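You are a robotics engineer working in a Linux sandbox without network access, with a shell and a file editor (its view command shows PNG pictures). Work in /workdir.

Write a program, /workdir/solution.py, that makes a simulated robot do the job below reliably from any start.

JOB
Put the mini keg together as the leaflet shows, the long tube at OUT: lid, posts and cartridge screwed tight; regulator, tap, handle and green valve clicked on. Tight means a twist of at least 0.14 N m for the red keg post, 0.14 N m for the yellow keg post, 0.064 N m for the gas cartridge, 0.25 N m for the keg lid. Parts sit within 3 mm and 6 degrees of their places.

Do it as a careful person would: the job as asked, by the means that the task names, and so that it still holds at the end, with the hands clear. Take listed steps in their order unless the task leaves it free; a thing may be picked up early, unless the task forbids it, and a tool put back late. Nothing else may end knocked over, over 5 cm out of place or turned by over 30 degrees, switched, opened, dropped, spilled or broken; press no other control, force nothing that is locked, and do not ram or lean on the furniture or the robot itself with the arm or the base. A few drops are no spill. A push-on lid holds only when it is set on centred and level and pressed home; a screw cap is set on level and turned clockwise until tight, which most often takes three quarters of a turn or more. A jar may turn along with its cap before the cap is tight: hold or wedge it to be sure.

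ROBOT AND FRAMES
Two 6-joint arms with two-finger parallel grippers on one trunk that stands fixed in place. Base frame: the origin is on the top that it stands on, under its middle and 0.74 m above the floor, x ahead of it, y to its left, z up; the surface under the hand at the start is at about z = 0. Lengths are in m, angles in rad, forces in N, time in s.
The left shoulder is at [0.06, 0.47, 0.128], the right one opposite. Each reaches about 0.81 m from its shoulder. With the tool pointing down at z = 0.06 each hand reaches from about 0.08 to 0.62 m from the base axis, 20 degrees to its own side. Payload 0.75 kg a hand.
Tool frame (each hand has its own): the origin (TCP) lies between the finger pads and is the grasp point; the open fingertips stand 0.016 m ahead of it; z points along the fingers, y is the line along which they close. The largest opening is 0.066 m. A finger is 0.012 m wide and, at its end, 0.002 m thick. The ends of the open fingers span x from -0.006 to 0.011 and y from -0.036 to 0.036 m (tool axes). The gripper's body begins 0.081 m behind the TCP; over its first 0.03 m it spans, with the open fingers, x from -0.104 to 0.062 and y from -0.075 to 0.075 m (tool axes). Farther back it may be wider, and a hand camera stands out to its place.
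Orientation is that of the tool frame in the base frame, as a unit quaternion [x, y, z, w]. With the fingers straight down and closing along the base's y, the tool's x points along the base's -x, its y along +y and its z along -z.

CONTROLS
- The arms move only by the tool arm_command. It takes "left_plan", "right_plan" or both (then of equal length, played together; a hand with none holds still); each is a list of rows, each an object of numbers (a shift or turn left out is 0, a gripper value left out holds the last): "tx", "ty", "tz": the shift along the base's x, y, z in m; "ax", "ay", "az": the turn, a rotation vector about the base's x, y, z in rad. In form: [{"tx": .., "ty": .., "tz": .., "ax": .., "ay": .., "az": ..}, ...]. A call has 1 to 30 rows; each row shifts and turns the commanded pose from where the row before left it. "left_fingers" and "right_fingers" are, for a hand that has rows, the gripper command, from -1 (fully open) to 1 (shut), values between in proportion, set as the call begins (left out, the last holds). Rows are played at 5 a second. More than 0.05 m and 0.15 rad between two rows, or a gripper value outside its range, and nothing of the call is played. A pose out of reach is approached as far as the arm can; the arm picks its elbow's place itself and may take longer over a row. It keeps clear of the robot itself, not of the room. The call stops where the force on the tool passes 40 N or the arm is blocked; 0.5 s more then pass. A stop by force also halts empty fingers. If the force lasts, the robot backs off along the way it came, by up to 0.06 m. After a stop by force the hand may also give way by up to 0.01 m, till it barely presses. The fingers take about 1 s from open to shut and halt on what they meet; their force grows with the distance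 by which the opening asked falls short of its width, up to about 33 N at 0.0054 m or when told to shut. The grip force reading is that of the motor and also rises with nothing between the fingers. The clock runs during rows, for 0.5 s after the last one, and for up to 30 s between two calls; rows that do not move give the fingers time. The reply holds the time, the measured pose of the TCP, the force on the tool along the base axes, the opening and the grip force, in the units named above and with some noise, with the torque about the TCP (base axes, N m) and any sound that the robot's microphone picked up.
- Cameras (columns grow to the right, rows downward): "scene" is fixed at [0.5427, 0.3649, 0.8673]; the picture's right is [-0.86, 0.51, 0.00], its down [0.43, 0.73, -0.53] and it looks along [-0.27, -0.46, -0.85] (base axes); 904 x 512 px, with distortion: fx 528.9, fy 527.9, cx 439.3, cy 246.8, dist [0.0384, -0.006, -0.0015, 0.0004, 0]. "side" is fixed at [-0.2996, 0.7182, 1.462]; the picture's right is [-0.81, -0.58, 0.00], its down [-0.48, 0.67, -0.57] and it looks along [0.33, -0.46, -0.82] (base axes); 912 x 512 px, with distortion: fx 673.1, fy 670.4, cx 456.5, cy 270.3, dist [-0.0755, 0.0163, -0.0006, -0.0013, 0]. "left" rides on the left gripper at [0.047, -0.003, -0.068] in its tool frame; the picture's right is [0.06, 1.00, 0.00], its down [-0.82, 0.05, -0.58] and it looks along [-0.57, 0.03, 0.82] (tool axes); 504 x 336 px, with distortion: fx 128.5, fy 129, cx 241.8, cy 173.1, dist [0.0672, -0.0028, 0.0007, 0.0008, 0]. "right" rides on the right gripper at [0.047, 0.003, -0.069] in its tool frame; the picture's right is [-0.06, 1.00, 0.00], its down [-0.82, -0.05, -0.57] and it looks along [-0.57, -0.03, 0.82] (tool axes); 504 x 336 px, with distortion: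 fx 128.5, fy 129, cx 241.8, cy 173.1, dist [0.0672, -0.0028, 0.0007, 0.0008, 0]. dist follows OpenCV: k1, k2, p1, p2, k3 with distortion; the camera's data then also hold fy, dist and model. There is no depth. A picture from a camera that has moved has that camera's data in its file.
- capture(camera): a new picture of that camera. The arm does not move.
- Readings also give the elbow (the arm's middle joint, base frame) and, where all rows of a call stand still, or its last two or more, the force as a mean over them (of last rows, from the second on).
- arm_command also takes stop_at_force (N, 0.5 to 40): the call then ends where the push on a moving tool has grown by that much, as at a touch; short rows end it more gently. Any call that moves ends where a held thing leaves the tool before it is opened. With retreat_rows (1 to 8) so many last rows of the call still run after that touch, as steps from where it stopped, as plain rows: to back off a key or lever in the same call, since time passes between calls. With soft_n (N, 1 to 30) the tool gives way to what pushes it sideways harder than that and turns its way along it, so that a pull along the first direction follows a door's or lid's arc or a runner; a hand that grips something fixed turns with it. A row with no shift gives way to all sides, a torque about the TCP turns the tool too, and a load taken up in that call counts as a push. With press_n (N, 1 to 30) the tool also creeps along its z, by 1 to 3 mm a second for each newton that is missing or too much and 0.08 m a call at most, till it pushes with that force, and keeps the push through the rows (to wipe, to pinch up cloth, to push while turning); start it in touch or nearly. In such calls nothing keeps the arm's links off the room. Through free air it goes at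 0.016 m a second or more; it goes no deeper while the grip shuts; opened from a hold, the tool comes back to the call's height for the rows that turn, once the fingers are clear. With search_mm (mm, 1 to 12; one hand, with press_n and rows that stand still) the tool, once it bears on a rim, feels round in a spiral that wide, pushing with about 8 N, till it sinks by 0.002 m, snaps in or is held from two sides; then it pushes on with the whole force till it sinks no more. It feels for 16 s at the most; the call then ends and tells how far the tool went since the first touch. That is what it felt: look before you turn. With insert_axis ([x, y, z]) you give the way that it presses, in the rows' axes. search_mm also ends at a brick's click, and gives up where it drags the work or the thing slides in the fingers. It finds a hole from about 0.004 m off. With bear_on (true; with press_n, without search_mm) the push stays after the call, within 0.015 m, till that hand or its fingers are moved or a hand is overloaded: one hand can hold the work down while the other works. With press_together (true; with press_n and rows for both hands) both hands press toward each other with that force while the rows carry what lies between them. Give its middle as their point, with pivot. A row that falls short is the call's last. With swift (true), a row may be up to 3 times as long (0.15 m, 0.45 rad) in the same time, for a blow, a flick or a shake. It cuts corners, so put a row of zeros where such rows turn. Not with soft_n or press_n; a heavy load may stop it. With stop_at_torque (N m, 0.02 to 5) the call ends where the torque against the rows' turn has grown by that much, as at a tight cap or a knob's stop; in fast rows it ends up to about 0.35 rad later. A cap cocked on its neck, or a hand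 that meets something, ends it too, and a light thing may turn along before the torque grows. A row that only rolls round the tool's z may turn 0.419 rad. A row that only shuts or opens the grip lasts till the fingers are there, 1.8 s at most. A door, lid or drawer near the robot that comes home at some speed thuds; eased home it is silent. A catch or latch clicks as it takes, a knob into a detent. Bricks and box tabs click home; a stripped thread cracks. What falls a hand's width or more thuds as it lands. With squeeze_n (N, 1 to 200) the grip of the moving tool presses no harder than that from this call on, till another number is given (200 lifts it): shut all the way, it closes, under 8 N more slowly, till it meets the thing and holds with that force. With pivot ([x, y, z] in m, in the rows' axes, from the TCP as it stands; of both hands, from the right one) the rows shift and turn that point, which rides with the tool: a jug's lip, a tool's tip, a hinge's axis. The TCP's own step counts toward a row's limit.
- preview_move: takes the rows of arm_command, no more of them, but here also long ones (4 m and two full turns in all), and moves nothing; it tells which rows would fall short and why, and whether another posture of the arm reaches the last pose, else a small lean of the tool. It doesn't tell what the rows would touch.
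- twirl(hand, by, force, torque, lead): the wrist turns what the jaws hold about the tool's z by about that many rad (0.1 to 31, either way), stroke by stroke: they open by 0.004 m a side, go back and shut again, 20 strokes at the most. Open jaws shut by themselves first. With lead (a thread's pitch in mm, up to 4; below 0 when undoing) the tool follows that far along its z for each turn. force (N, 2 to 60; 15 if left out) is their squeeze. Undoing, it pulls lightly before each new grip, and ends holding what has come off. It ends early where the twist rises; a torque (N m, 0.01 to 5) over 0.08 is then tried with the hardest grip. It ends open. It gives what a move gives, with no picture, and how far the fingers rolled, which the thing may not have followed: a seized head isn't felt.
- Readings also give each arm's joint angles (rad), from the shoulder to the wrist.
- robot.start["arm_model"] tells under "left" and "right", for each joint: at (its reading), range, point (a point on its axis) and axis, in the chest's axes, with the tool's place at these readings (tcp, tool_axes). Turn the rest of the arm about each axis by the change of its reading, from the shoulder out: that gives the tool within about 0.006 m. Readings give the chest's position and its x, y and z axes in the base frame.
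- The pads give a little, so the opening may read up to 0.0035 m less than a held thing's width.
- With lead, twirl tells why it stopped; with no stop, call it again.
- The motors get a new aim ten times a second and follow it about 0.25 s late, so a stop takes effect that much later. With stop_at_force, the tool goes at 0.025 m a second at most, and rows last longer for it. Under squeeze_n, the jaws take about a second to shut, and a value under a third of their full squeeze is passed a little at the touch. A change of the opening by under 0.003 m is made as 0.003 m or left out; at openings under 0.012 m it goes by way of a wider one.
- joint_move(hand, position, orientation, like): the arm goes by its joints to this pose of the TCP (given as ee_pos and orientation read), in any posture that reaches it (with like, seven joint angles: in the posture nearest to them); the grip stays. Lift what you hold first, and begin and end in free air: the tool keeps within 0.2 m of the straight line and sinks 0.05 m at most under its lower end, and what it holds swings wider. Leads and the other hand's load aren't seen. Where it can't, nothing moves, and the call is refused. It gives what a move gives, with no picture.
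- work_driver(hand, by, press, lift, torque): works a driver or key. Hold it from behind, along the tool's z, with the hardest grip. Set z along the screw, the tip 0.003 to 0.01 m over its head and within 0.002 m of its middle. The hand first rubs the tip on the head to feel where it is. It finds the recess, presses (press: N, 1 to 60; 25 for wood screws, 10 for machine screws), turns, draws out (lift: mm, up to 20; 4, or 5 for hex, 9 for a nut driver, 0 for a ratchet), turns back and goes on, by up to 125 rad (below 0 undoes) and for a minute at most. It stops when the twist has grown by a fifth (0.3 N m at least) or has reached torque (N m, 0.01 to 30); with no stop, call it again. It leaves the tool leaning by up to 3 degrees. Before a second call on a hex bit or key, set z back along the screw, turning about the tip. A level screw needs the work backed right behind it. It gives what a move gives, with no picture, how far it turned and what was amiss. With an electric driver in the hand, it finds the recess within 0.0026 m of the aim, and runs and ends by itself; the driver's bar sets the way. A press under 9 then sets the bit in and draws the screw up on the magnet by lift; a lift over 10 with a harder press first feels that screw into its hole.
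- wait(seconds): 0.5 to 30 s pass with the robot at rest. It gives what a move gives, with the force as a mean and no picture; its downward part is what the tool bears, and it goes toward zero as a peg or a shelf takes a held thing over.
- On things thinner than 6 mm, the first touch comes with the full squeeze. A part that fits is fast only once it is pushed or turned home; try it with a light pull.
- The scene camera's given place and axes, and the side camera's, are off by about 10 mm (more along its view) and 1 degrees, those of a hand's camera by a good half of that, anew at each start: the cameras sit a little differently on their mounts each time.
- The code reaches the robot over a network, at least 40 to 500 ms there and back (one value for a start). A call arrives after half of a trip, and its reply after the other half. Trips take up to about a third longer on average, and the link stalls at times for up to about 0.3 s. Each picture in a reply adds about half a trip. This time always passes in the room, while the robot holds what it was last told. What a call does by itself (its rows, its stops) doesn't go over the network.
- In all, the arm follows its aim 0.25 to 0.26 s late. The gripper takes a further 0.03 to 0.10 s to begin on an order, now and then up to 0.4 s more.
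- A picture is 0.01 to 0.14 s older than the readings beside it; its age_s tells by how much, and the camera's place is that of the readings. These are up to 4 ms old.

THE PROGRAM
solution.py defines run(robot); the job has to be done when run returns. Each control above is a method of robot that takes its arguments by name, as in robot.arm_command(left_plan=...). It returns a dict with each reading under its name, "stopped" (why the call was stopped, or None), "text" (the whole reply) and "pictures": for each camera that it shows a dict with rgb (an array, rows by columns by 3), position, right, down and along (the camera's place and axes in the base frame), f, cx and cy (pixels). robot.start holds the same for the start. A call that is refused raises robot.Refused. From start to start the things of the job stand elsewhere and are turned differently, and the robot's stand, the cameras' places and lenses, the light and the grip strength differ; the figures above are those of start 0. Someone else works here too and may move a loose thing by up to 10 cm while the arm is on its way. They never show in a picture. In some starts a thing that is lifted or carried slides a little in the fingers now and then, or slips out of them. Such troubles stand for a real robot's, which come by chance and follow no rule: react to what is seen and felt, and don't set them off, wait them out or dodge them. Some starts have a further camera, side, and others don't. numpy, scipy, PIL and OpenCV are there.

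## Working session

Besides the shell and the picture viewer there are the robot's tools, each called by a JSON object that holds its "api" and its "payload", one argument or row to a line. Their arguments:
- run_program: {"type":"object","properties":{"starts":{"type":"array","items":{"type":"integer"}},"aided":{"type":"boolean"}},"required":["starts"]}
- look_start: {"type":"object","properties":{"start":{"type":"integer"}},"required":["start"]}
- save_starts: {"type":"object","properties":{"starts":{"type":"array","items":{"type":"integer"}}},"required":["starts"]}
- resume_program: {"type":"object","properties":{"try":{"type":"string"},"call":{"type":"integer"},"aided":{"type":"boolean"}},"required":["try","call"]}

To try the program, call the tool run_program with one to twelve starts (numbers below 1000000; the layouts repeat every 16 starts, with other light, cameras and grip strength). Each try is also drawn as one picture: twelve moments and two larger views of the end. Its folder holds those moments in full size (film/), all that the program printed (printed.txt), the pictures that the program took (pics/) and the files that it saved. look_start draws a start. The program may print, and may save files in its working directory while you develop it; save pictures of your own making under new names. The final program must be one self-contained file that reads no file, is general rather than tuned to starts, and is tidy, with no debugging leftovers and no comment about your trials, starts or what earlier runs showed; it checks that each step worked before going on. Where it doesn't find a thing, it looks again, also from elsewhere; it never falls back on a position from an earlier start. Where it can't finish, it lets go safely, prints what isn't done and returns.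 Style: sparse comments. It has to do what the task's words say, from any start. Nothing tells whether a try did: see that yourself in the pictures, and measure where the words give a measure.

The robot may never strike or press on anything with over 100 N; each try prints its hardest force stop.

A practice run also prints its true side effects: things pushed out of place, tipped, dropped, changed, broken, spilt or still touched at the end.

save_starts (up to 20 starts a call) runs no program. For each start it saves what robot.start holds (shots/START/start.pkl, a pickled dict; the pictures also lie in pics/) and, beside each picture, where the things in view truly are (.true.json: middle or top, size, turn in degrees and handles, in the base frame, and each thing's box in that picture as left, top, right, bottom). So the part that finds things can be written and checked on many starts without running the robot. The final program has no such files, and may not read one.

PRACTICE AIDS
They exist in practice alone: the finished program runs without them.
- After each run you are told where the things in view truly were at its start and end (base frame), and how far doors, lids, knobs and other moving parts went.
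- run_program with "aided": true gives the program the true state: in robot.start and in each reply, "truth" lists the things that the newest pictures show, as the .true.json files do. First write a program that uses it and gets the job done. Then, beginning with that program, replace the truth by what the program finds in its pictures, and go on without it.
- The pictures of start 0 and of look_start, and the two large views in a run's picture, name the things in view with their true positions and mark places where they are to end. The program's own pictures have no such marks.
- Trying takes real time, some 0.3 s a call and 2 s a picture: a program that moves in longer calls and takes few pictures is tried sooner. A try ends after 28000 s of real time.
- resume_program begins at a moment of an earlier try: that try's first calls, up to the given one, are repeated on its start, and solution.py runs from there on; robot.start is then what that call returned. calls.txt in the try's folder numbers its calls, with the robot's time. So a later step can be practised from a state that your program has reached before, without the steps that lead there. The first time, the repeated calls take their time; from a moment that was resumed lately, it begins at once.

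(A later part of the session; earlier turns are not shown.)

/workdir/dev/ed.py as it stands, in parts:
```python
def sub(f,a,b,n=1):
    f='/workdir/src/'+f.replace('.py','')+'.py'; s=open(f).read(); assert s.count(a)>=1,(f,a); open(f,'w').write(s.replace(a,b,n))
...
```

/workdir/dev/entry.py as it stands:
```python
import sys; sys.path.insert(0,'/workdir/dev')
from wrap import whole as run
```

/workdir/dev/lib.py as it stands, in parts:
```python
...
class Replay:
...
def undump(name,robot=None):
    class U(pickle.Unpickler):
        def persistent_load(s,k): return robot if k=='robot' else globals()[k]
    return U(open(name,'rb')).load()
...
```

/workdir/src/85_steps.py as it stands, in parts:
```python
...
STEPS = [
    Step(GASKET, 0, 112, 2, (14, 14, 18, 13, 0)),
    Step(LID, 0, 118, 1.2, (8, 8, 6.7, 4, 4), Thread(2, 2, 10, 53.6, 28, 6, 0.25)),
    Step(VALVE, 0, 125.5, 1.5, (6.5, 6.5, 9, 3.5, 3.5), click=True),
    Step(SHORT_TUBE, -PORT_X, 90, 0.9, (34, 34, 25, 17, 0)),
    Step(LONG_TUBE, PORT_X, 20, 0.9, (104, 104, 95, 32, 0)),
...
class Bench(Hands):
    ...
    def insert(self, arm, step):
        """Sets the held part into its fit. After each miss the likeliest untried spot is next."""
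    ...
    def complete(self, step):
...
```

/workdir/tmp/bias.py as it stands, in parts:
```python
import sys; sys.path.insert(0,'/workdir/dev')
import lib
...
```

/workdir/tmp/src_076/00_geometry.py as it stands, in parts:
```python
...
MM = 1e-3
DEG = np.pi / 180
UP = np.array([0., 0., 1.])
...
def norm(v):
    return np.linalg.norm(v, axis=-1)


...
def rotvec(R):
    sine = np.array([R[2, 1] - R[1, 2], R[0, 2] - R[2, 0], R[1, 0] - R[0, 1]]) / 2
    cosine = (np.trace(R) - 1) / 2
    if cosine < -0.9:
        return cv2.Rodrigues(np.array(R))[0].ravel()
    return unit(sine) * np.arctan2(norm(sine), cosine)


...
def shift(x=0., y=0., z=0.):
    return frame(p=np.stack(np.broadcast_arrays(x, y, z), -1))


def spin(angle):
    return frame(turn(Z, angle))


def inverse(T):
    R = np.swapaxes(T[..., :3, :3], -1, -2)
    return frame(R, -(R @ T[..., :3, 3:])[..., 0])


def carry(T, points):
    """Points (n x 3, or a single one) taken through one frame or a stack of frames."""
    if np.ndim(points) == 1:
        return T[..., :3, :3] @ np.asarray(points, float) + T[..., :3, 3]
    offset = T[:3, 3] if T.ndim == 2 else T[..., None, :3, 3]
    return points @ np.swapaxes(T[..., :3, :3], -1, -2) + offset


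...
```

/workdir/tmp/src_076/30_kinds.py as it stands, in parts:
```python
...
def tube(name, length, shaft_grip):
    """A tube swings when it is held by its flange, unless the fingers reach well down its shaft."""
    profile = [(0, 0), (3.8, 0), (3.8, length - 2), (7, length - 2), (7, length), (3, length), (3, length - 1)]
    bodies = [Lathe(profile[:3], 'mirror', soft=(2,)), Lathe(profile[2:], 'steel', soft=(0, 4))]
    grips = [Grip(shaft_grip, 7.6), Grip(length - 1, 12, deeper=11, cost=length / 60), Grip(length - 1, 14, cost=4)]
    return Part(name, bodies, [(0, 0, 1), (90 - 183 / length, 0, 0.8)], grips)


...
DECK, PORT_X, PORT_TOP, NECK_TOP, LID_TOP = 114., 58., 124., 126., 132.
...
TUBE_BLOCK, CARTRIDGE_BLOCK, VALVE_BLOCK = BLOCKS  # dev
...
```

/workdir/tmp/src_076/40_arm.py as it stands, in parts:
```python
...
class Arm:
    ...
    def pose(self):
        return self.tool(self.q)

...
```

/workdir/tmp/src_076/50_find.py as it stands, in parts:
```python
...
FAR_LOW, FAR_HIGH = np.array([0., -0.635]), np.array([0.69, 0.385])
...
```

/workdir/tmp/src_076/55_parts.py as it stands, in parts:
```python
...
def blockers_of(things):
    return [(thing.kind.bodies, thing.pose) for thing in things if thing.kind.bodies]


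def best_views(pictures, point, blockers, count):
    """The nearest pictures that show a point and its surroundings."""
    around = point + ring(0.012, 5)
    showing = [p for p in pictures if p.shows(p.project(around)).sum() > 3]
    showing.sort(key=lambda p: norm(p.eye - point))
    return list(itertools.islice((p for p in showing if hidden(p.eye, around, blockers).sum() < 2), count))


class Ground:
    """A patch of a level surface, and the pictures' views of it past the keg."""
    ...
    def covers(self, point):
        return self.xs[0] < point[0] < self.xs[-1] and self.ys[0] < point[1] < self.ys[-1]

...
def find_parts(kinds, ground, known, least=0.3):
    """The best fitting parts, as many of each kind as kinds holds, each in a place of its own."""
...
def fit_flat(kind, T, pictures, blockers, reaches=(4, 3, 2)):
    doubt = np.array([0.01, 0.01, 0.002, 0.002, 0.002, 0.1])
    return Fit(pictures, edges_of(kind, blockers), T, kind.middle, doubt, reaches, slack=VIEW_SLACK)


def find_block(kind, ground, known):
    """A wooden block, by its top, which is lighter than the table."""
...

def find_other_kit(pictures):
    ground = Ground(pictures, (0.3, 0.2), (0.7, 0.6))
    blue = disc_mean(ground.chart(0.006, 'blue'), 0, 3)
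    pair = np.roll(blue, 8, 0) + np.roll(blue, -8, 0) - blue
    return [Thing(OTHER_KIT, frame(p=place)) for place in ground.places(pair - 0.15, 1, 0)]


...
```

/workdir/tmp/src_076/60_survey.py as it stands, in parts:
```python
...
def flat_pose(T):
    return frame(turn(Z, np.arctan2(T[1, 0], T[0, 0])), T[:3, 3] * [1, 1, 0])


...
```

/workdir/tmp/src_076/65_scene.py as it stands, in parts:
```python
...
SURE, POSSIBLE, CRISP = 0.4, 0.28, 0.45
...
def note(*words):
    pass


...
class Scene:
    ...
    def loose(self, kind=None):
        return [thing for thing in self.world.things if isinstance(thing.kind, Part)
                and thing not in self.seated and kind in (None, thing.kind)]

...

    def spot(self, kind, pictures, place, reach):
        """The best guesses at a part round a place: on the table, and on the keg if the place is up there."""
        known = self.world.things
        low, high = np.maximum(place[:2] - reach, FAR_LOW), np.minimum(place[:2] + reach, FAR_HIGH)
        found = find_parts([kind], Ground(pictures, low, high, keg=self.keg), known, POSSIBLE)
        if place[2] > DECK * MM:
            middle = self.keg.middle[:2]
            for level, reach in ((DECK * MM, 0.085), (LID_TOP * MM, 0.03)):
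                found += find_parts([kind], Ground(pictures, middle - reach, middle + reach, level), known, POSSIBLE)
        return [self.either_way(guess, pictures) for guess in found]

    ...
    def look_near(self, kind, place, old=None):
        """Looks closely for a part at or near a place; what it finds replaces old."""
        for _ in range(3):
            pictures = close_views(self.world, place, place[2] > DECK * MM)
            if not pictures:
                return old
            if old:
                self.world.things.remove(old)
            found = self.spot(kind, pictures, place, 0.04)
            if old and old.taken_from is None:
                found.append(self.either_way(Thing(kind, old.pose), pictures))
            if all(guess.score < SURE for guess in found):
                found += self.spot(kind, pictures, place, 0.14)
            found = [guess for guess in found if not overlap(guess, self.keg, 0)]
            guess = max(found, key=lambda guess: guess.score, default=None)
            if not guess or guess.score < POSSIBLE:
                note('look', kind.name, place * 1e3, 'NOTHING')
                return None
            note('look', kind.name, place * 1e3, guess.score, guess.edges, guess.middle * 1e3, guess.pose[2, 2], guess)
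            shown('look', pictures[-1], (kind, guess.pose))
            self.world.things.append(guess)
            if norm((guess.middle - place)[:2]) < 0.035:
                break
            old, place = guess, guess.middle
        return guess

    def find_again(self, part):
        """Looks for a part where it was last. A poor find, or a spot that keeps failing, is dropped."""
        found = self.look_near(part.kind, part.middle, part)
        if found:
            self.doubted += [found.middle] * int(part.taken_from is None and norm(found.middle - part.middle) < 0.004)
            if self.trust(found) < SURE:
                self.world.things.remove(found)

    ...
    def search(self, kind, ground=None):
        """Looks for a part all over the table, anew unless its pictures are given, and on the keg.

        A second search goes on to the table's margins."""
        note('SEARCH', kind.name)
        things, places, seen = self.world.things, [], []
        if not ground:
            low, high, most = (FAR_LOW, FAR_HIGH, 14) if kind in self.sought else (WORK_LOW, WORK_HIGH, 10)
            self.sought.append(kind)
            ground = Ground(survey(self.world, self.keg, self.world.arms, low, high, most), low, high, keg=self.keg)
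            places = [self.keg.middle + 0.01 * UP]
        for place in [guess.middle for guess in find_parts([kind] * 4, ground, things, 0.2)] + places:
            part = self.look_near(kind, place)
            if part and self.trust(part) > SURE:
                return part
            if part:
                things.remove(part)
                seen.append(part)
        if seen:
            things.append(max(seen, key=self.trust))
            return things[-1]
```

```bash
cd /workdir; cp -r src tmp/src_080; cat > tmp/e81.py <<'EOF'
import sys; sys.path.insert(0,'/workdir/dev')
from ed import sub
sub('src/55_parts.py','''def find_other_kit(pictures):''','''def fit_of(thing, pictures, blockers):
    """How well the edges of a flat thing show where it is taken to be; nan if that is out of view."""
    views = best_views(pictures, thing.middle, blockers, 4)
    return fit_flat(thing.kind, thing.pose, views, blockers).score if views else np.nan


def find_other_kit(pictures):''')
sub('src/65_scene.py','''    def spot(self, kind, pictures, place, reach):
        """The best guesses at a part round a place: on the table, and on the keg if the place is up there."""
        known = self.world.things
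        low, high = np.maximum(place[:2] - reach, FAR_LOW), np.minimum(place[:2] + reach, FAR_HIGH)
        found = find_parts([kind], Ground(pictures, low, high, keg=self.keg), known, POSSIBLE)
''','''    def table_round(self, pictures, place, reach):
        low, high = np.maximum(place[:2] - reach, FAR_LOW), np.minimum(place[:2] + reach, FAR_HIGH)
        return Ground(pictures, low, high, keg=self.keg)

    def follow_block(self, kind, ground):
        """Finds the block for a kind of part anew if it has been moved; what stands in it goes along."""
        things = self.world.things
        for block in [thing for thing in things if kind in thing.kind.holds and ground.covers(thing.middle)]:
            others = [thing for thing in things if thing is not block and thing.kind not in block.kind.holds]
            for found in find_block(block.kind, ground, others):
                old, new = (fit_of(thing, ground.pictures, blockers_of(others)) for thing in (block, found))
                found.pose = found.pose @ spin(np.pi * (found.pose[:3, 0] @ block.pose[:3, 0] < 0))
                move, holes = flat_pose(found.pose) @ inverse(flat_pose(block.pose)), carry(block.pose, block.kind.holes)
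                note('follow', block.kind.name, old, new, (found.middle - block.middle) * 1e3, rotvec(move[:3, :3]) / DEG)
                if new > old + 0.1 and norm(carry(move, holes) - holes).max() > 0.005:
                    note('MOVED')
                    for thing in [block] + [part for part in self.loose() if norm(holes - part.pose[:3, 3]).min() < 0.008]:
                        thing.pose = move @ thing.pose

    def spot(self, kind, pictures, place, reach):
        """The best guesses at a part round a place: on the table, and on the keg if the place is up there."""
        known = self.world.things
        found = find_parts([kind], self.table_round(pictures, place, reach), known, POSSIBLE)
''')
sub('src/65_scene.py','''            if old:
                self.world.things.remove(old)
            found = self.spot(kind, pictures, place, 0.04)
''','''            if place[2] < DECK * MM:
                self.follow_block(kind, self.table_round(pictures, place, 0.2))
            if old:
                self.world.things.remove(old)
            found = self.spot(kind, pictures, place, 0.04)
''')
sub('src/65_scene.py','''            places = [self.keg.middle + 0.01 * UP]
''','''            self.follow_block(kind, ground)
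            places = [self.keg.middle + 0.01 * UP]
''')
EOF
python tmp/e81.py; diff -r src tmp/src_080 | head -70; ls -d runs/*/state4.pkl | tail -12; ls runs/079_start148 runs/078_start148
```

```text
runs/073_start134/state4.pkl
runs/075_start122/state4.pkl
runs/075_start123/state4.pkl
runs/075_start124/state4.pkl
runs/075_start125/state4.pkl
runs/075_start126/state4.pkl
runs/075_start127/state4.pkl
runs/075_start129/state4.pkl
runs/075_start130/state4.pkl
runs/075_start131/state4.pkl
runs/075_start132/state4.pkl
runs/078_start148/state4.pkl
runs/078_start148:
calls.txt
cases
film
film.png
log.txt
my
pics
printed.txt
solution.py
src
state0.pkl
state1.pkl
state2.pkl
state3.pkl
state4.pkl
state5.pkl
tape.pkl

runs/079_start148:
calls.txt
cases
film
film.png
log.txt
my
pics
printed.txt
solution.py
state5.pkl
tape.pkl
Traceback (most recent call last):
  File "/workdir/tmp/e81.py", line 3, in <module>
    sub('src/55_parts.py','''def find_other_kit(pictures):''','''def fit_of(thing, pictures, blockers):
    ~~~^^^^^^^^^^^^^^^^^^^^^^^^^^^^^^^^^^^^^^^^^^^^^^^^^^^^^^^^^^^^^^^^^^^^^^^^^^^^^^^^^^^^^^^^^^^^^^^^
        """How well the edges of a flat thing show where it is taken to be; nan if that is out of view."""
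        ^^^^^^^^^^^^^^^^^^^^^^^^^^^^^^^^^^^^^^^^^^^^^^^^^^^^^^^^^^^^^^^^^^^^^^^^^^^^^^^^^^^^^^^^^^^^^^^^^^
    ...<3 lines>...
    
    
    def find_other_kit(pictures):''')
    ^^^^^^^^^^^^^^^^^^^^^^^^^^^^^^^^^
  File "/workdir/dev/ed.py", line 2, in sub
    f='/workdir/src/'+f.replace('.py','')+'.py'; s=open(f).read(); assert s.count(a)>=1,(f,a); open(f,'w').write(s.replace(a,b,n))
                                                   ~~~~^^^
FileNotFoundError: [Errno 2] No such file or directory: '/workdir/src/src/55_parts.py'
```

```bash
cd /workdir; sed -i "s#sub('src/#sub('#" tmp/e81.py; python tmp/e81.py; diff -r src tmp/src_080 | head -70; cp dev/entry.py solution.py
```

```text
diff -r src/55_parts.py tmp/src_080/55_parts.py
235,240d234
< def fit_of(thing, pictures, blockers):
<     """How well the edges of a flat thing show where it is taken to be; nan if that is out of view."""
<     views = best_views(pictures, thing.middle, blockers, 4)
<     return fit_flat(thing.kind, thing.pose, views, blockers).score if views else np.nan
< 
< 
diff -r src/65_scene.py tmp/src_080/65_scene.py
97,115d96
<     def table_round(self, pictures, place, reach):
<         low, high = np.maximum(place[:2] - reach, FAR_LOW), np.minimum(place[:2] + reach, FAR_HIGH)
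<         return Ground(pictures, low, high, keg=self.keg)
< 
<     def follow_block(self, kind, ground):
<         """Finds the block for a kind of part anew if it has been moved; what stands in it goes along."""
<         things = self.world.things
<         for block in [thing for thing in things if kind in thing.kind.holds and ground.covers(thing.middle)]:
<             others = [thing for thing in things if thing is not block and thing.kind not in block.kind.holds]
<             for found in find_block(block.kind, ground, others):
<                 old, new = (fit_of(thing, ground.pictures, blockers_of(others)) for thing in (block, found))
<                 found.pose = found.pose @ spin(np.pi * (found.pose[:3, 0] @ block.pose[:3, 0] < 0))
<                 move, holes = flat_pose(found.pose) @ inverse(flat_pose(block.pose)), carry(block.pose, block.kind.holes)
<                 note('follow', block.kind.name, old, new, (found.middle - block.middle) * 1e3, rotvec(move[:3, :3]) / DEG)
<                 if new > old + 0.1 and norm(carry(move, holes) - holes).max() > 0.005:
<                     note('MOVED')
<                     for thing in [block] + [part for part in self.loose() if norm(holes - part.pose[:3, 3]).min() < 0.008]:
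<                         thing.pose = move @ thing.pose
< 
119c100,101
<         found = find_parts([kind], self.table_round(pictures, place, reach), known, POSSIBLE)
---
>         low, high = np.maximum(place[:2] - reach, FAR_LOW), np.minimum(place[:2] + reach, FAR_HIGH)
>         found = find_parts([kind], Ground(pictures, low, high, keg=self.keg), known, POSSIBLE)
141,142d122
<             if place[2] < DECK * MM:
<                 self.follow_block(kind, self.table_round(pictures, place, 0.2))
184d163
<             self.follow_block(kind, ground)
```

```bash
cd /workdir; cat > solution.py <<'EOF'
import sys; sys.path.insert(0,'/workdir/dev')
from wrap import whole as run
import lib
del lib.STEPS[5:]
EOF
python -c "
import sys; sys.path.insert(0,'dev')
import lib; print(type(lib.STEPS), [s.kind.name for s in lib.STEPS])"
```

```text
<class 'list'> ['gasket', 'lid', 'green valve', 'short tube', 'long tube', 'poppet', 'poppet', 'red post', 'yellow post', 'regulator', 'tap', 'cartridge', 'handle']
```

{"api": "run_program", "payload": {
  "starts": [158],
  "aided": true
}}

```text
start 158: the program ran to its end; ended at 1032 s after 527 calls; force stops 0; side effects: none; picture: runs/081_start158/film.png
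truly, at the start (base frame, m): mini keg middle [0.359, -0.065, 0.063], turned -94.0 degrees; short dip tube middle [0.385, 0.188, 0.018], turned 47.0 degrees; long dip tube middle [0.418, 0.199, 0.057], turned -82.0 degrees; poppet valve middle [0.301, 0.254, 0.013], turned -11.0 degrees; poppet valve middle [0.482, -0.076, 0.013], turned -92.0 degrees; lid gasket middle [0.387, -0.244, 0.003], turned 150.0 degrees; keg lid middle [0.417, -0.41, 0.007], turned -178.0 degrees; relief valve middle [0.221, -0.036, 0.009], turned 94.0 degrees; red keg post middle [0.297, 0.07, 0.013], turned 15.0 degrees; yellow keg post middle [0.197, -0.254, 0.013], turned -88.0 degrees; gas regulator middle [0.166, -0.016, 0.014], turned -99.0 degrees; tap coupler middle [0.227, -0.395, 0.01], turned 11.0 degrees; tap handle middle [0.225, -0.163, 0.011], turned 84.0 degrees; gas cartridge middle [0.308, 0.135, 0.009], turned -114.0 degrees; cartridge block middle [0.268, 0.15, 0.015], turned -90.0 degrees; tube block middle [0.425, 0.146, 0.011], turned -82.0 degrees
truly, at the end (base frame, m): mini keg middle [0.357, -0.065, 0.063], turned -95.0 degrees; short dip tube middle [0.363, -0.007, 0.108], turned -58.0 degrees; long dip tube middle [0.352, -0.123, 0.073], turned -16.0 degrees; poppet valve middle [0.301, 0.254, 0.013], turned -11.0 degrees; poppet valve middle [0.482, -0.076, 0.013], turned -92.0 degrees; lid gasket middle [0.357, -0.066, 0.115], turned 107.0 degrees; keg lid middle [0.357, -0.065, 0.125], turned -153.0 degrees; relief valve middle [0.357, -0.065, 0.136], turned 84.0 degrees; red keg post middle [0.297, 0.07, 0.013], turned 15.0 degrees; yellow keg post middle [0.197, -0.254, 0.013], turned -88.0 degrees; gas regulator middle [0.166, -0.016, 0.014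], turned -99.0 degrees; tap coupler middle [0.227, -0.395, 0.01], turned 11.0 degrees; tap handle middle [0.225, -0.163, 0.011], turned 84.0 degrees; gas cartridge middle [0.308, 0.135, 0.009], turned -114.0 degrees; white plug middle [0.359, 0.481, 0.006], turned -180.0 degrees; white lead middle [0.379, 0.384, 0.003]
  [stop] 313 arm_command stopped in row 4 (right hand): the torque grew by the amount asked; the commanded pose is now the measured one
  [stop] 370 arm_command stopped in row 3 (left hand): it sank and bears again, or is held from two sides; the commanded pose is now the measured one
  [stop] 398 arm_command stopped in row 3 (left hand): it sank and bears again, or is held from two sides; the commanded pose is now the measured one
```

```bash
cd /workdir; grep -v stroke runs/081_start158/log.txt | cut -c1-190 | grep -nE "block|follow|MOVED|TROUBLE|look|====|SAVED|SEARCH|relay"
```

```text
3:  92 block tube block [np.float64(1.53), np.float64(1.45), np.float64(0.75), np.float64(0.75), np.float64(0.69), np.float64(0.69), np.float64(0.58), np.float64(0.57), np.float64(0.54), np.fl
4:  92 block cartridge block [np.float64(1.41), np.float64(1.41), np.float64(0.51), np.float64(0.51)]
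5:  92 block valve block [np.float64(1.57), np.float64(1.57), np.float64(0.38), np.float64(0.38)]
6:  98 look lid [417.7 -410.8 6.3] 0.72 0.53 [417.6 -411.1 7.5] 1.00 err [1, -1, 1] tilt 0
7: 104 look tap [214.2 -406.2 15.0] 0.46 0.33 [214.9 -407.5 14.1] -0.14 err [-12, -12, 4] tilt 98
8: 110 look yellow post [197.9 -254.0 15.4] 0.70 0.61 [198.3 -254.8 13.8] -0.00 err [1, -1, 1] tilt 90
9: 116 look gasket [388.3 -244.3 3.9] 0.80 0.77 [388.7 -244.7 3.6] 1.00 err [2, -1, 1] tilt 0
10: 122 look handle [226.5 -162.8 12.7] 0.69 0.56 [226.8 -163.5 13.1] 0.05 err [2, -1, 2] tilt 87
11: 128 look poppet [483.3 -77.3 14.9] 0.71 0.67 [483.5 -77.6 15.7] 1.00 err [2, -2, 3] tilt 0
12: 134 look green valve [222.4 -36.1 10.4] 0.69 0.55 [223.0 -37.0 10.6] -0.00 err [2, -1, 2] tilt 90
13: 140 look regulator [163.9 -16.5 14.4] 0.56 0.49 [164.6 -17.2 15.7] -0.15 err [-1, -1, 2] tilt 99
14: 147 look red post [298.3 70.4 13.7] 0.67 0.56 [298.4 67.3 14.2] 0.00 err [1, -3, 1] tilt 90
15: 153 block cartridge block [np.float64(0.5), np.float64(0.49), np.float64(0.42), np.float64(0.42), np.float64(0.41), np.float64(0.41)]
16: 153 look cartridge [308.6 132.5 9.2] 0.75 0.68 [308.9 132.6 10.3] -0.00 err [1, -2, 1] tilt 90
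17: 159 block tube block [np.float64(1.36), np.float64(1.23), np.float64(0.99), np.float64(0.96), np.float64(0.73), np.float64(0.72), np.float64(0.64), np.float64(0.61), np.float64(0.38), np.fl
18: 159 follow tube block 0.68 0.69 [-0.4 -0.2 0.3] [0.0 0.0 0.1]
19: 159 look short tube [385.6 186.2 19.2] 0.66 0.63 [385.8 186.2 18.8] 1.00 err [1, -2, 1] tilt 0
20: 165 block tube block [np.float64(1.44), np.float64(1.31), np.float64(0.86), np.float64(0.86), np.float64(0.74), np.float64(0.73), np.float64(0.61), np.float64(0.61)]
21: 165 follow tube block 0.72 0.72 [-0.2 -0.2 0.1] [0.0 0.0 -0.1]
22: 165 look long tube [418.8 198.2 58.8] 0.72 0.71 [418.5 198.0 58.0] 1.00 err [1, -1, 1] tilt 0
23: 171 look poppet [300.8 251.7 13.1] 0.65 0.60 [301.3 252.0 13.1] 1.00 err [0, -2, 0] tilt 0
24: 171 SAVED 0 t 417.30
25: 171 ==== gasket right cost 2.36 lean 0.00 depth 13.50 at [0.0 -23.2 4.5] yaw 60.00
52: 217 SAVED 1 t 493.10
53: 217 ==== lid right cost 0.30 lean 15.00 depth 11.00 at [-0.0 0.0 9.0] yaw 135.00
95: 320 SAVED 2 t 673.50
96: 320 ==== green valve right cost 15.24 lean -75.00 depth 13.50 at [0.0 -0.0 16.0] yaw 210.00
97: 320 relay 5.96 3.60 left 75.00 [139.3 221.0 8.7]
107: 340 ==== green valve left cost 2.37 lean 52.50 depth 13.50 at [0.0 0.0 16.0] yaw 15.00
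141: 403 SAVED 3 t 825.80
142: 403 ==== short tube left cost 3.45 lean 45.00 depth 2.50 at [0.0 -0.0 35.0] yaw 180.00
143: 404 TROUBLE no clear way
145: 417 block tube block [np.float64(1.16), np.float64(0.97), np.float64(0.69), np.float64(0.68), np.float64(0.65), np.float64(0.64), np.float64(0.58), np.float64(0.58), np.float64(0.54), np.fl
146: 417 follow tube block 0.69 0.69 [-0.4 -0.5 0.2] [0.0 0.0 0.2]
147: 417 look short tube [385.8 186.2 18.8] 0.63 0.53 [386.1 186.1 19.3] 1.00 err [1, -2, 1] tilt 0
148: 417 ==== short tube left cost 4.42 lean 30.00 depth 8.00 at [-0.0 0.0 35.0] yaw 15.00
173: 469 SAVED 4 t 935.30
174: 469 ==== long tube left cost 2.87 lean 45.00 depth 11.00 at [0.0 -0.0 84.0] yaw 165.00
203: 518 SAVED 5 t 1010.00
```

```bash
cd /workdir; mkdir -p tmp/t81 && cd tmp/t81 && rm -f log.txt && cat > t.py <<'EOF'
import sys; sys.path.insert(0,'/workdir/dev')
import lib
from lib import *
run='/workdir/runs/081_start158'
R=Replay(run); ROBOT[0]=R
S=undump(run+'/state3.pkl',R); R.n=S['n']; B=S['B']; w=S['w']; w.robot=R
real=lib.close_views
class Done(BaseException): pass
def cv(world,place,steep=False,count=3):
    pics=real(world,place,steep,count)
    lib.close_views=lambda *a,**k: pics
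    block=next(t for t in w.things if t.kind is TUBE_BLOCK); tube=B.loose(LONG_TUBE)[0]
    b0,t0,things=block.pose.copy(),tube.pose.copy(),list(w.things)
    rng=np.random.default_rng(1)
    for d,a in [(0.035,19),(0.008,0),(0.02,5),(0.06,0),(0.1,-25),(0.05,40),(0.1,0),(0.036,-10)]:
        h=rng.uniform(0,6.28); M=shift(d*np.cos(h),d*np.sin(h))@b0@spin(a*DEG)@inverse(b0)
        w.things[:]=things; block.pose,tube.pose=M@b0,M@t0
        t=time.time(); B.find_again(tube)
        found=B.loose(LONG_TUBE)
        print(d,a,'block',(block.middle-carry(b0,block.kind.middle))*1e3,'tube',[((p.middle-carry(t0,p.kind.middle))*1e3,round(p.score,2)) for p in found],round(time.time()-t,1),flush=True)
    raise Done
lib.close_views=cv
try: B.complete(STEPS[3])
except Done: pass
EOF
timeout 150 python t.py; grep -E "follow|MOVED|TROUBLE" log.txt | cut -c1-150
```

```text
0.035 19 block [-0.4222 -0.4955  0.    ] tube [(array([ 0.4048, -0.4105,  1.6104]), np.float64(0.47))] 4.9
0.008 0 block [-0.4239 -0.4967  0.    ] tube [] 2.3
0.02 5 block [-0.4211 -0.495   0.    ] tube [] 2.1
0.06 0 block [-0.4198 -0.4938  0.    ] tube [] 5.0
0.1 -25 block [-0.4262 -0.4954  0.    ] tube [] 5.8
0.05 40 block [-0.4172 -0.4939  0.    ] tube [] 4.6
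0.1 0 block [-0.4185 -0.4933  0.    ] tube [] 4.5
0.036 -10 block [-0.4235 -0.4969  0.    ] tube [] 2.2
 404 TROUBLE no clear way
 417 follow tube block 0.04 0.69 [34.5 2.0 0.2] [0.0 0.0 -18.8]
 417 MOVED
 417 follow tube block 0.69 0.69 [-0.0 -0.0 0.2] [0.0 0.0 -0.0]
 417 follow tube block 0.14 0.69 [-8.0 2.0 0.2] [0.0 0.0 0.2]
 417 MOVED
 417 follow tube block 0.06 0.69 [-12.8 -16.2 0.2] [0.0 0.0 -4.8]
 417 MOVED
 417 follow tube block 0.22 0.69 [-57.3 18.7 0.2] [0.0 0.0 0.2]
 417 MOVED
 417 follow tube block 0.69 0.69 [-0.0 -0.0 0.2] [0.0 0.0 -0.0]
 417 follow tube block 0.05 0.69 [37.3 -93.1 0.2] [0.0 0.0 25.2]
 417 MOVED
 417 follow tube block 0.69 0.69 [-0.0 -0.0 0.2] [0.0 0.0 -0.0]
 417 follow tube block 0.06 0.69 [43.8 -23.7 0.2] [0.0 0.0 -39.8]
 417 MOVED
 417 follow tube block 0.69 0.69 [-0.0 -0.0 0.2] [0.0 0.0 0.0]
 417 follow tube block 0.07 0.69 [-47.1 87.9 0.2] [0.0 0.0 0.2]
 417 MOVED
 417 follow tube block 0.69 0.69 [-0.0 -0.0 0.2] [0.0 0.0 0.0]
 417 follow tube block 0.07 0.69 [29.8 -20.0 0.2] [0.0 0.0 10.2]
 417 MOVED
```

```bash
cd /workdir; cat > tmp/e82.py <<'EOF'
import sys; sys.path.insert(0,'/workdir/dev')
from ed import sub
sub('65_scene.py','''        found = self.look_near(part.kind, part.middle, part)
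        if found:
            self.doubted += [found.middle] * int(part.taken_from is None and norm(found.middle - part.middle) < 0.004)
''','''        place = part.middle
        found = self.look_near(part.kind, place, part)
        if found:
            self.doubted += [found.middle] * int(part.taken_from is None and norm(found.middle - place) < 0.004)
''')
sub('65_scene.py','''                move, holes = flat_pose(found.pose) @ inverse(flat_pose(block.pose)), carry(block.pose, block.kind.holes)
''','''                move = flat_pose(found.pose) @ inverse(flat_pose(block.pose))
                holes = carry(block.pose, block.kind.holes)
''')
sub('65_scene.py','''                    for thing in [block] + [part for part in self.loose() if norm(holes - part.pose[:3, 3]).min() < 0.008]:
''','''                    standing = [part for part in self.loose() if norm(holes - part.pose[:3, 3]).min() < 0.008]
                    for thing in (block, *standing):
''')
EOF
python tmp/e82.py; python dev/build.py; diff solution.py tmp/built_080.py; cp solution.py tmp/built_082.py; python -c "import solution"; (cd tmp/t81; rm log.txt; timeout 100 python t.py)
for r in 081_start158 080_start157 080_start160 080_start166; do stat -c '%y %n' runs/$r/solution.py runs/$r/pics/000_left.png runs/$r/film.png; done; stat -c '%y %n' runs/081_start158/state?.pkl
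```

```text
2691 lines; over 120: []
1517,1522d1516
< def fit_of(thing, pictures, blockers):
<     """How well the edges of a flat thing show where it is taken to be; nan if that is out of view."""
<     views = best_views(pictures, thing.middle, blockers, 4)
<     return fit_flat(thing.kind, thing.pose, views, blockers).score if views else np.nan
< 
< 
1770,1788d1763
<     def table_round(self, pictures, place, reach):
<         low, high = np.maximum(place[:2] - reach, FAR_LOW), np.minimum(place[:2] + reach, FAR_HIGH)
<         return Ground(pictures, low, high, keg=self.keg)
< 
<     def follow_block(self, kind, ground):
<         """Finds the block for a kind of part anew if it has been moved; what stands in it goes along."""
<         things = self.world.things
<         for block in [thing for thing in things if kind in thing.kind.holds and ground.covers(thing.middle)]:
<             others = [thing for thing in things if thing is not block and thing.kind not in block.kind.holds]
<             for found in find_block(block.kind, ground, others):
<                 old, new = (fit_of(thing, ground.pictures, blockers_of(others)) for thing in (block, found))
<                 found.pose = found.pose @ spin(np.pi * (found.pose[:3, 0] @ block.pose[:3, 0] < 0))
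<                 move = flat_pose(found.pose) @ inverse(flat_pose(block.pose))
<                 holes = carry(block.pose, block.kind.holes)
<                 if new > old + 0.1 and norm(carry(move, holes) - holes).max() > 0.005:
<                     standing = [part for part in self.loose() if norm(holes - part.pose[:3, 3]).min() < 0.008]
<                     for thing in (block, *standing):
<                         thing.pose = move @ thing.pose
< 
1792c1767,1768
<         found = find_parts([kind], self.table_round(pictures, place, reach), known, POSSIBLE)
---
>         low, high = np.maximum(place[:2] - reach, FAR_LOW), np.minimum(place[:2] + reach, FAR_HIGH)
>         found = find_parts([kind], Ground(pictures, low, high, keg=self.keg), known, POSSIBLE)
1814,1815d1789
<             if place[2] < DECK * MM:
<                 self.follow_block(kind, self.table_round(pictures, place, 0.2))
1835,1836c1809
<         place = part.middle
<         found = self.look_near(part.kind, place, part)
---
>         found = self.look_near(part.kind, part.middle, part)
1838c1811
<             self.doubted += [found.middle] * int(part.taken_from is None and norm(found.middle - place) < 0.004)
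---
>             self.doubted += [found.middle] * int(part.taken_from is None and norm(found.middle - part.middle) < 0.004)
1854d1826
<             self.follow_block(kind, ground)
0.035 19 block [-0.4222 -0.4955  0.    ] tube [(array([ 0.4048, -0.4105,  1.6104]), np.float64(0.47))] 4.8
0.008 0 block [-0.4239 -0.4967  0.    ] tube [(array([ 0.4058, -0.4099,  1.6106]), np.float64(0.47))] 2.2
0.02 5 block [-0.4211 -0.495   0.    ] tube [(array([ 0.406 , -0.4099,  1.6101]), np.float64(0.47))] 2.0
0.06 0 block [-0.4198 -0.4938  0.    ] tube [(array([ 0.406 , -0.4098,  1.6099]), np.float64(0.47))] 5.1
0.1 -25 block [-0.4262 -0.4954  0.    ] tube [(array([ 0.4057, -0.4101,  1.6102]), np.float64(0.47))] 6.0
0.05 40 block [-0.4172 -0.4939  0.    ] tube [(array([ 0.4194, -0.4107,  1.6102]), np.float64(0.48))] 4.6
0.1 0 block [-0.4185 -0.4933  0.    ] tube [(array([ 0.4073, -0.4109,  1.609 ]), np.float64(0.47))] 4.5
0.036 -10 block [-0.4235 -0.4969  0.    ] tube [(array([ 0.4061, -0.4099,  1.61  ]), np.float64(0.47))] 2.1
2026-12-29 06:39:52.923720175 +0000 runs/081_start158/solution.py
1970-01-01 00:00:00.000000000 +0000 runs/081_start158/pics/000_left.png
1970-01-01 00:00:00.000000000 +0000 runs/081_start158/film.png
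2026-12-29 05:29:09.035214171 +0000 runs/080_start157/solution.py
1970-01-01 00:00:00.000000000 +0000 runs/080_start157/pics/000_left.png
1970-01-01 00:00:00.000000000 +0000 runs/080_start157/film.png
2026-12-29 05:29:25.969477582 +0000 runs/080_start160/solution.py
1970-01-01 00:00:00.000000000 +0000 runs/080_start160/pics/000_left.png
1970-01-01 00:00:00.000000000 +0000 runs/080_start160/film.png
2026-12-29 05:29:53.083819535 +0000 runs/080_start166/solution.py
1970-01-01 00:00:00.000000000 +0000 runs/080_start166/pics/000_left.png
1970-01-01 00:00:00.000000000 +0000 runs/080_start166/film.png
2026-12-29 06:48:22.166159932 +0000 runs/081_start158/state0.pkl
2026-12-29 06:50:17.147213809 +0000 runs/081_start158/state1.pkl
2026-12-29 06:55:42.832032957 +0000 runs/081_start158/state2.pkl
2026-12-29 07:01:01.790946831 +0000 runs/081_start158/state3.pkl
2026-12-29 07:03:57.853090791 +0000 runs/081_start158/state4.pkl
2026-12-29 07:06:10.226382071 +0000 runs/081_start158/state5.pkl
```

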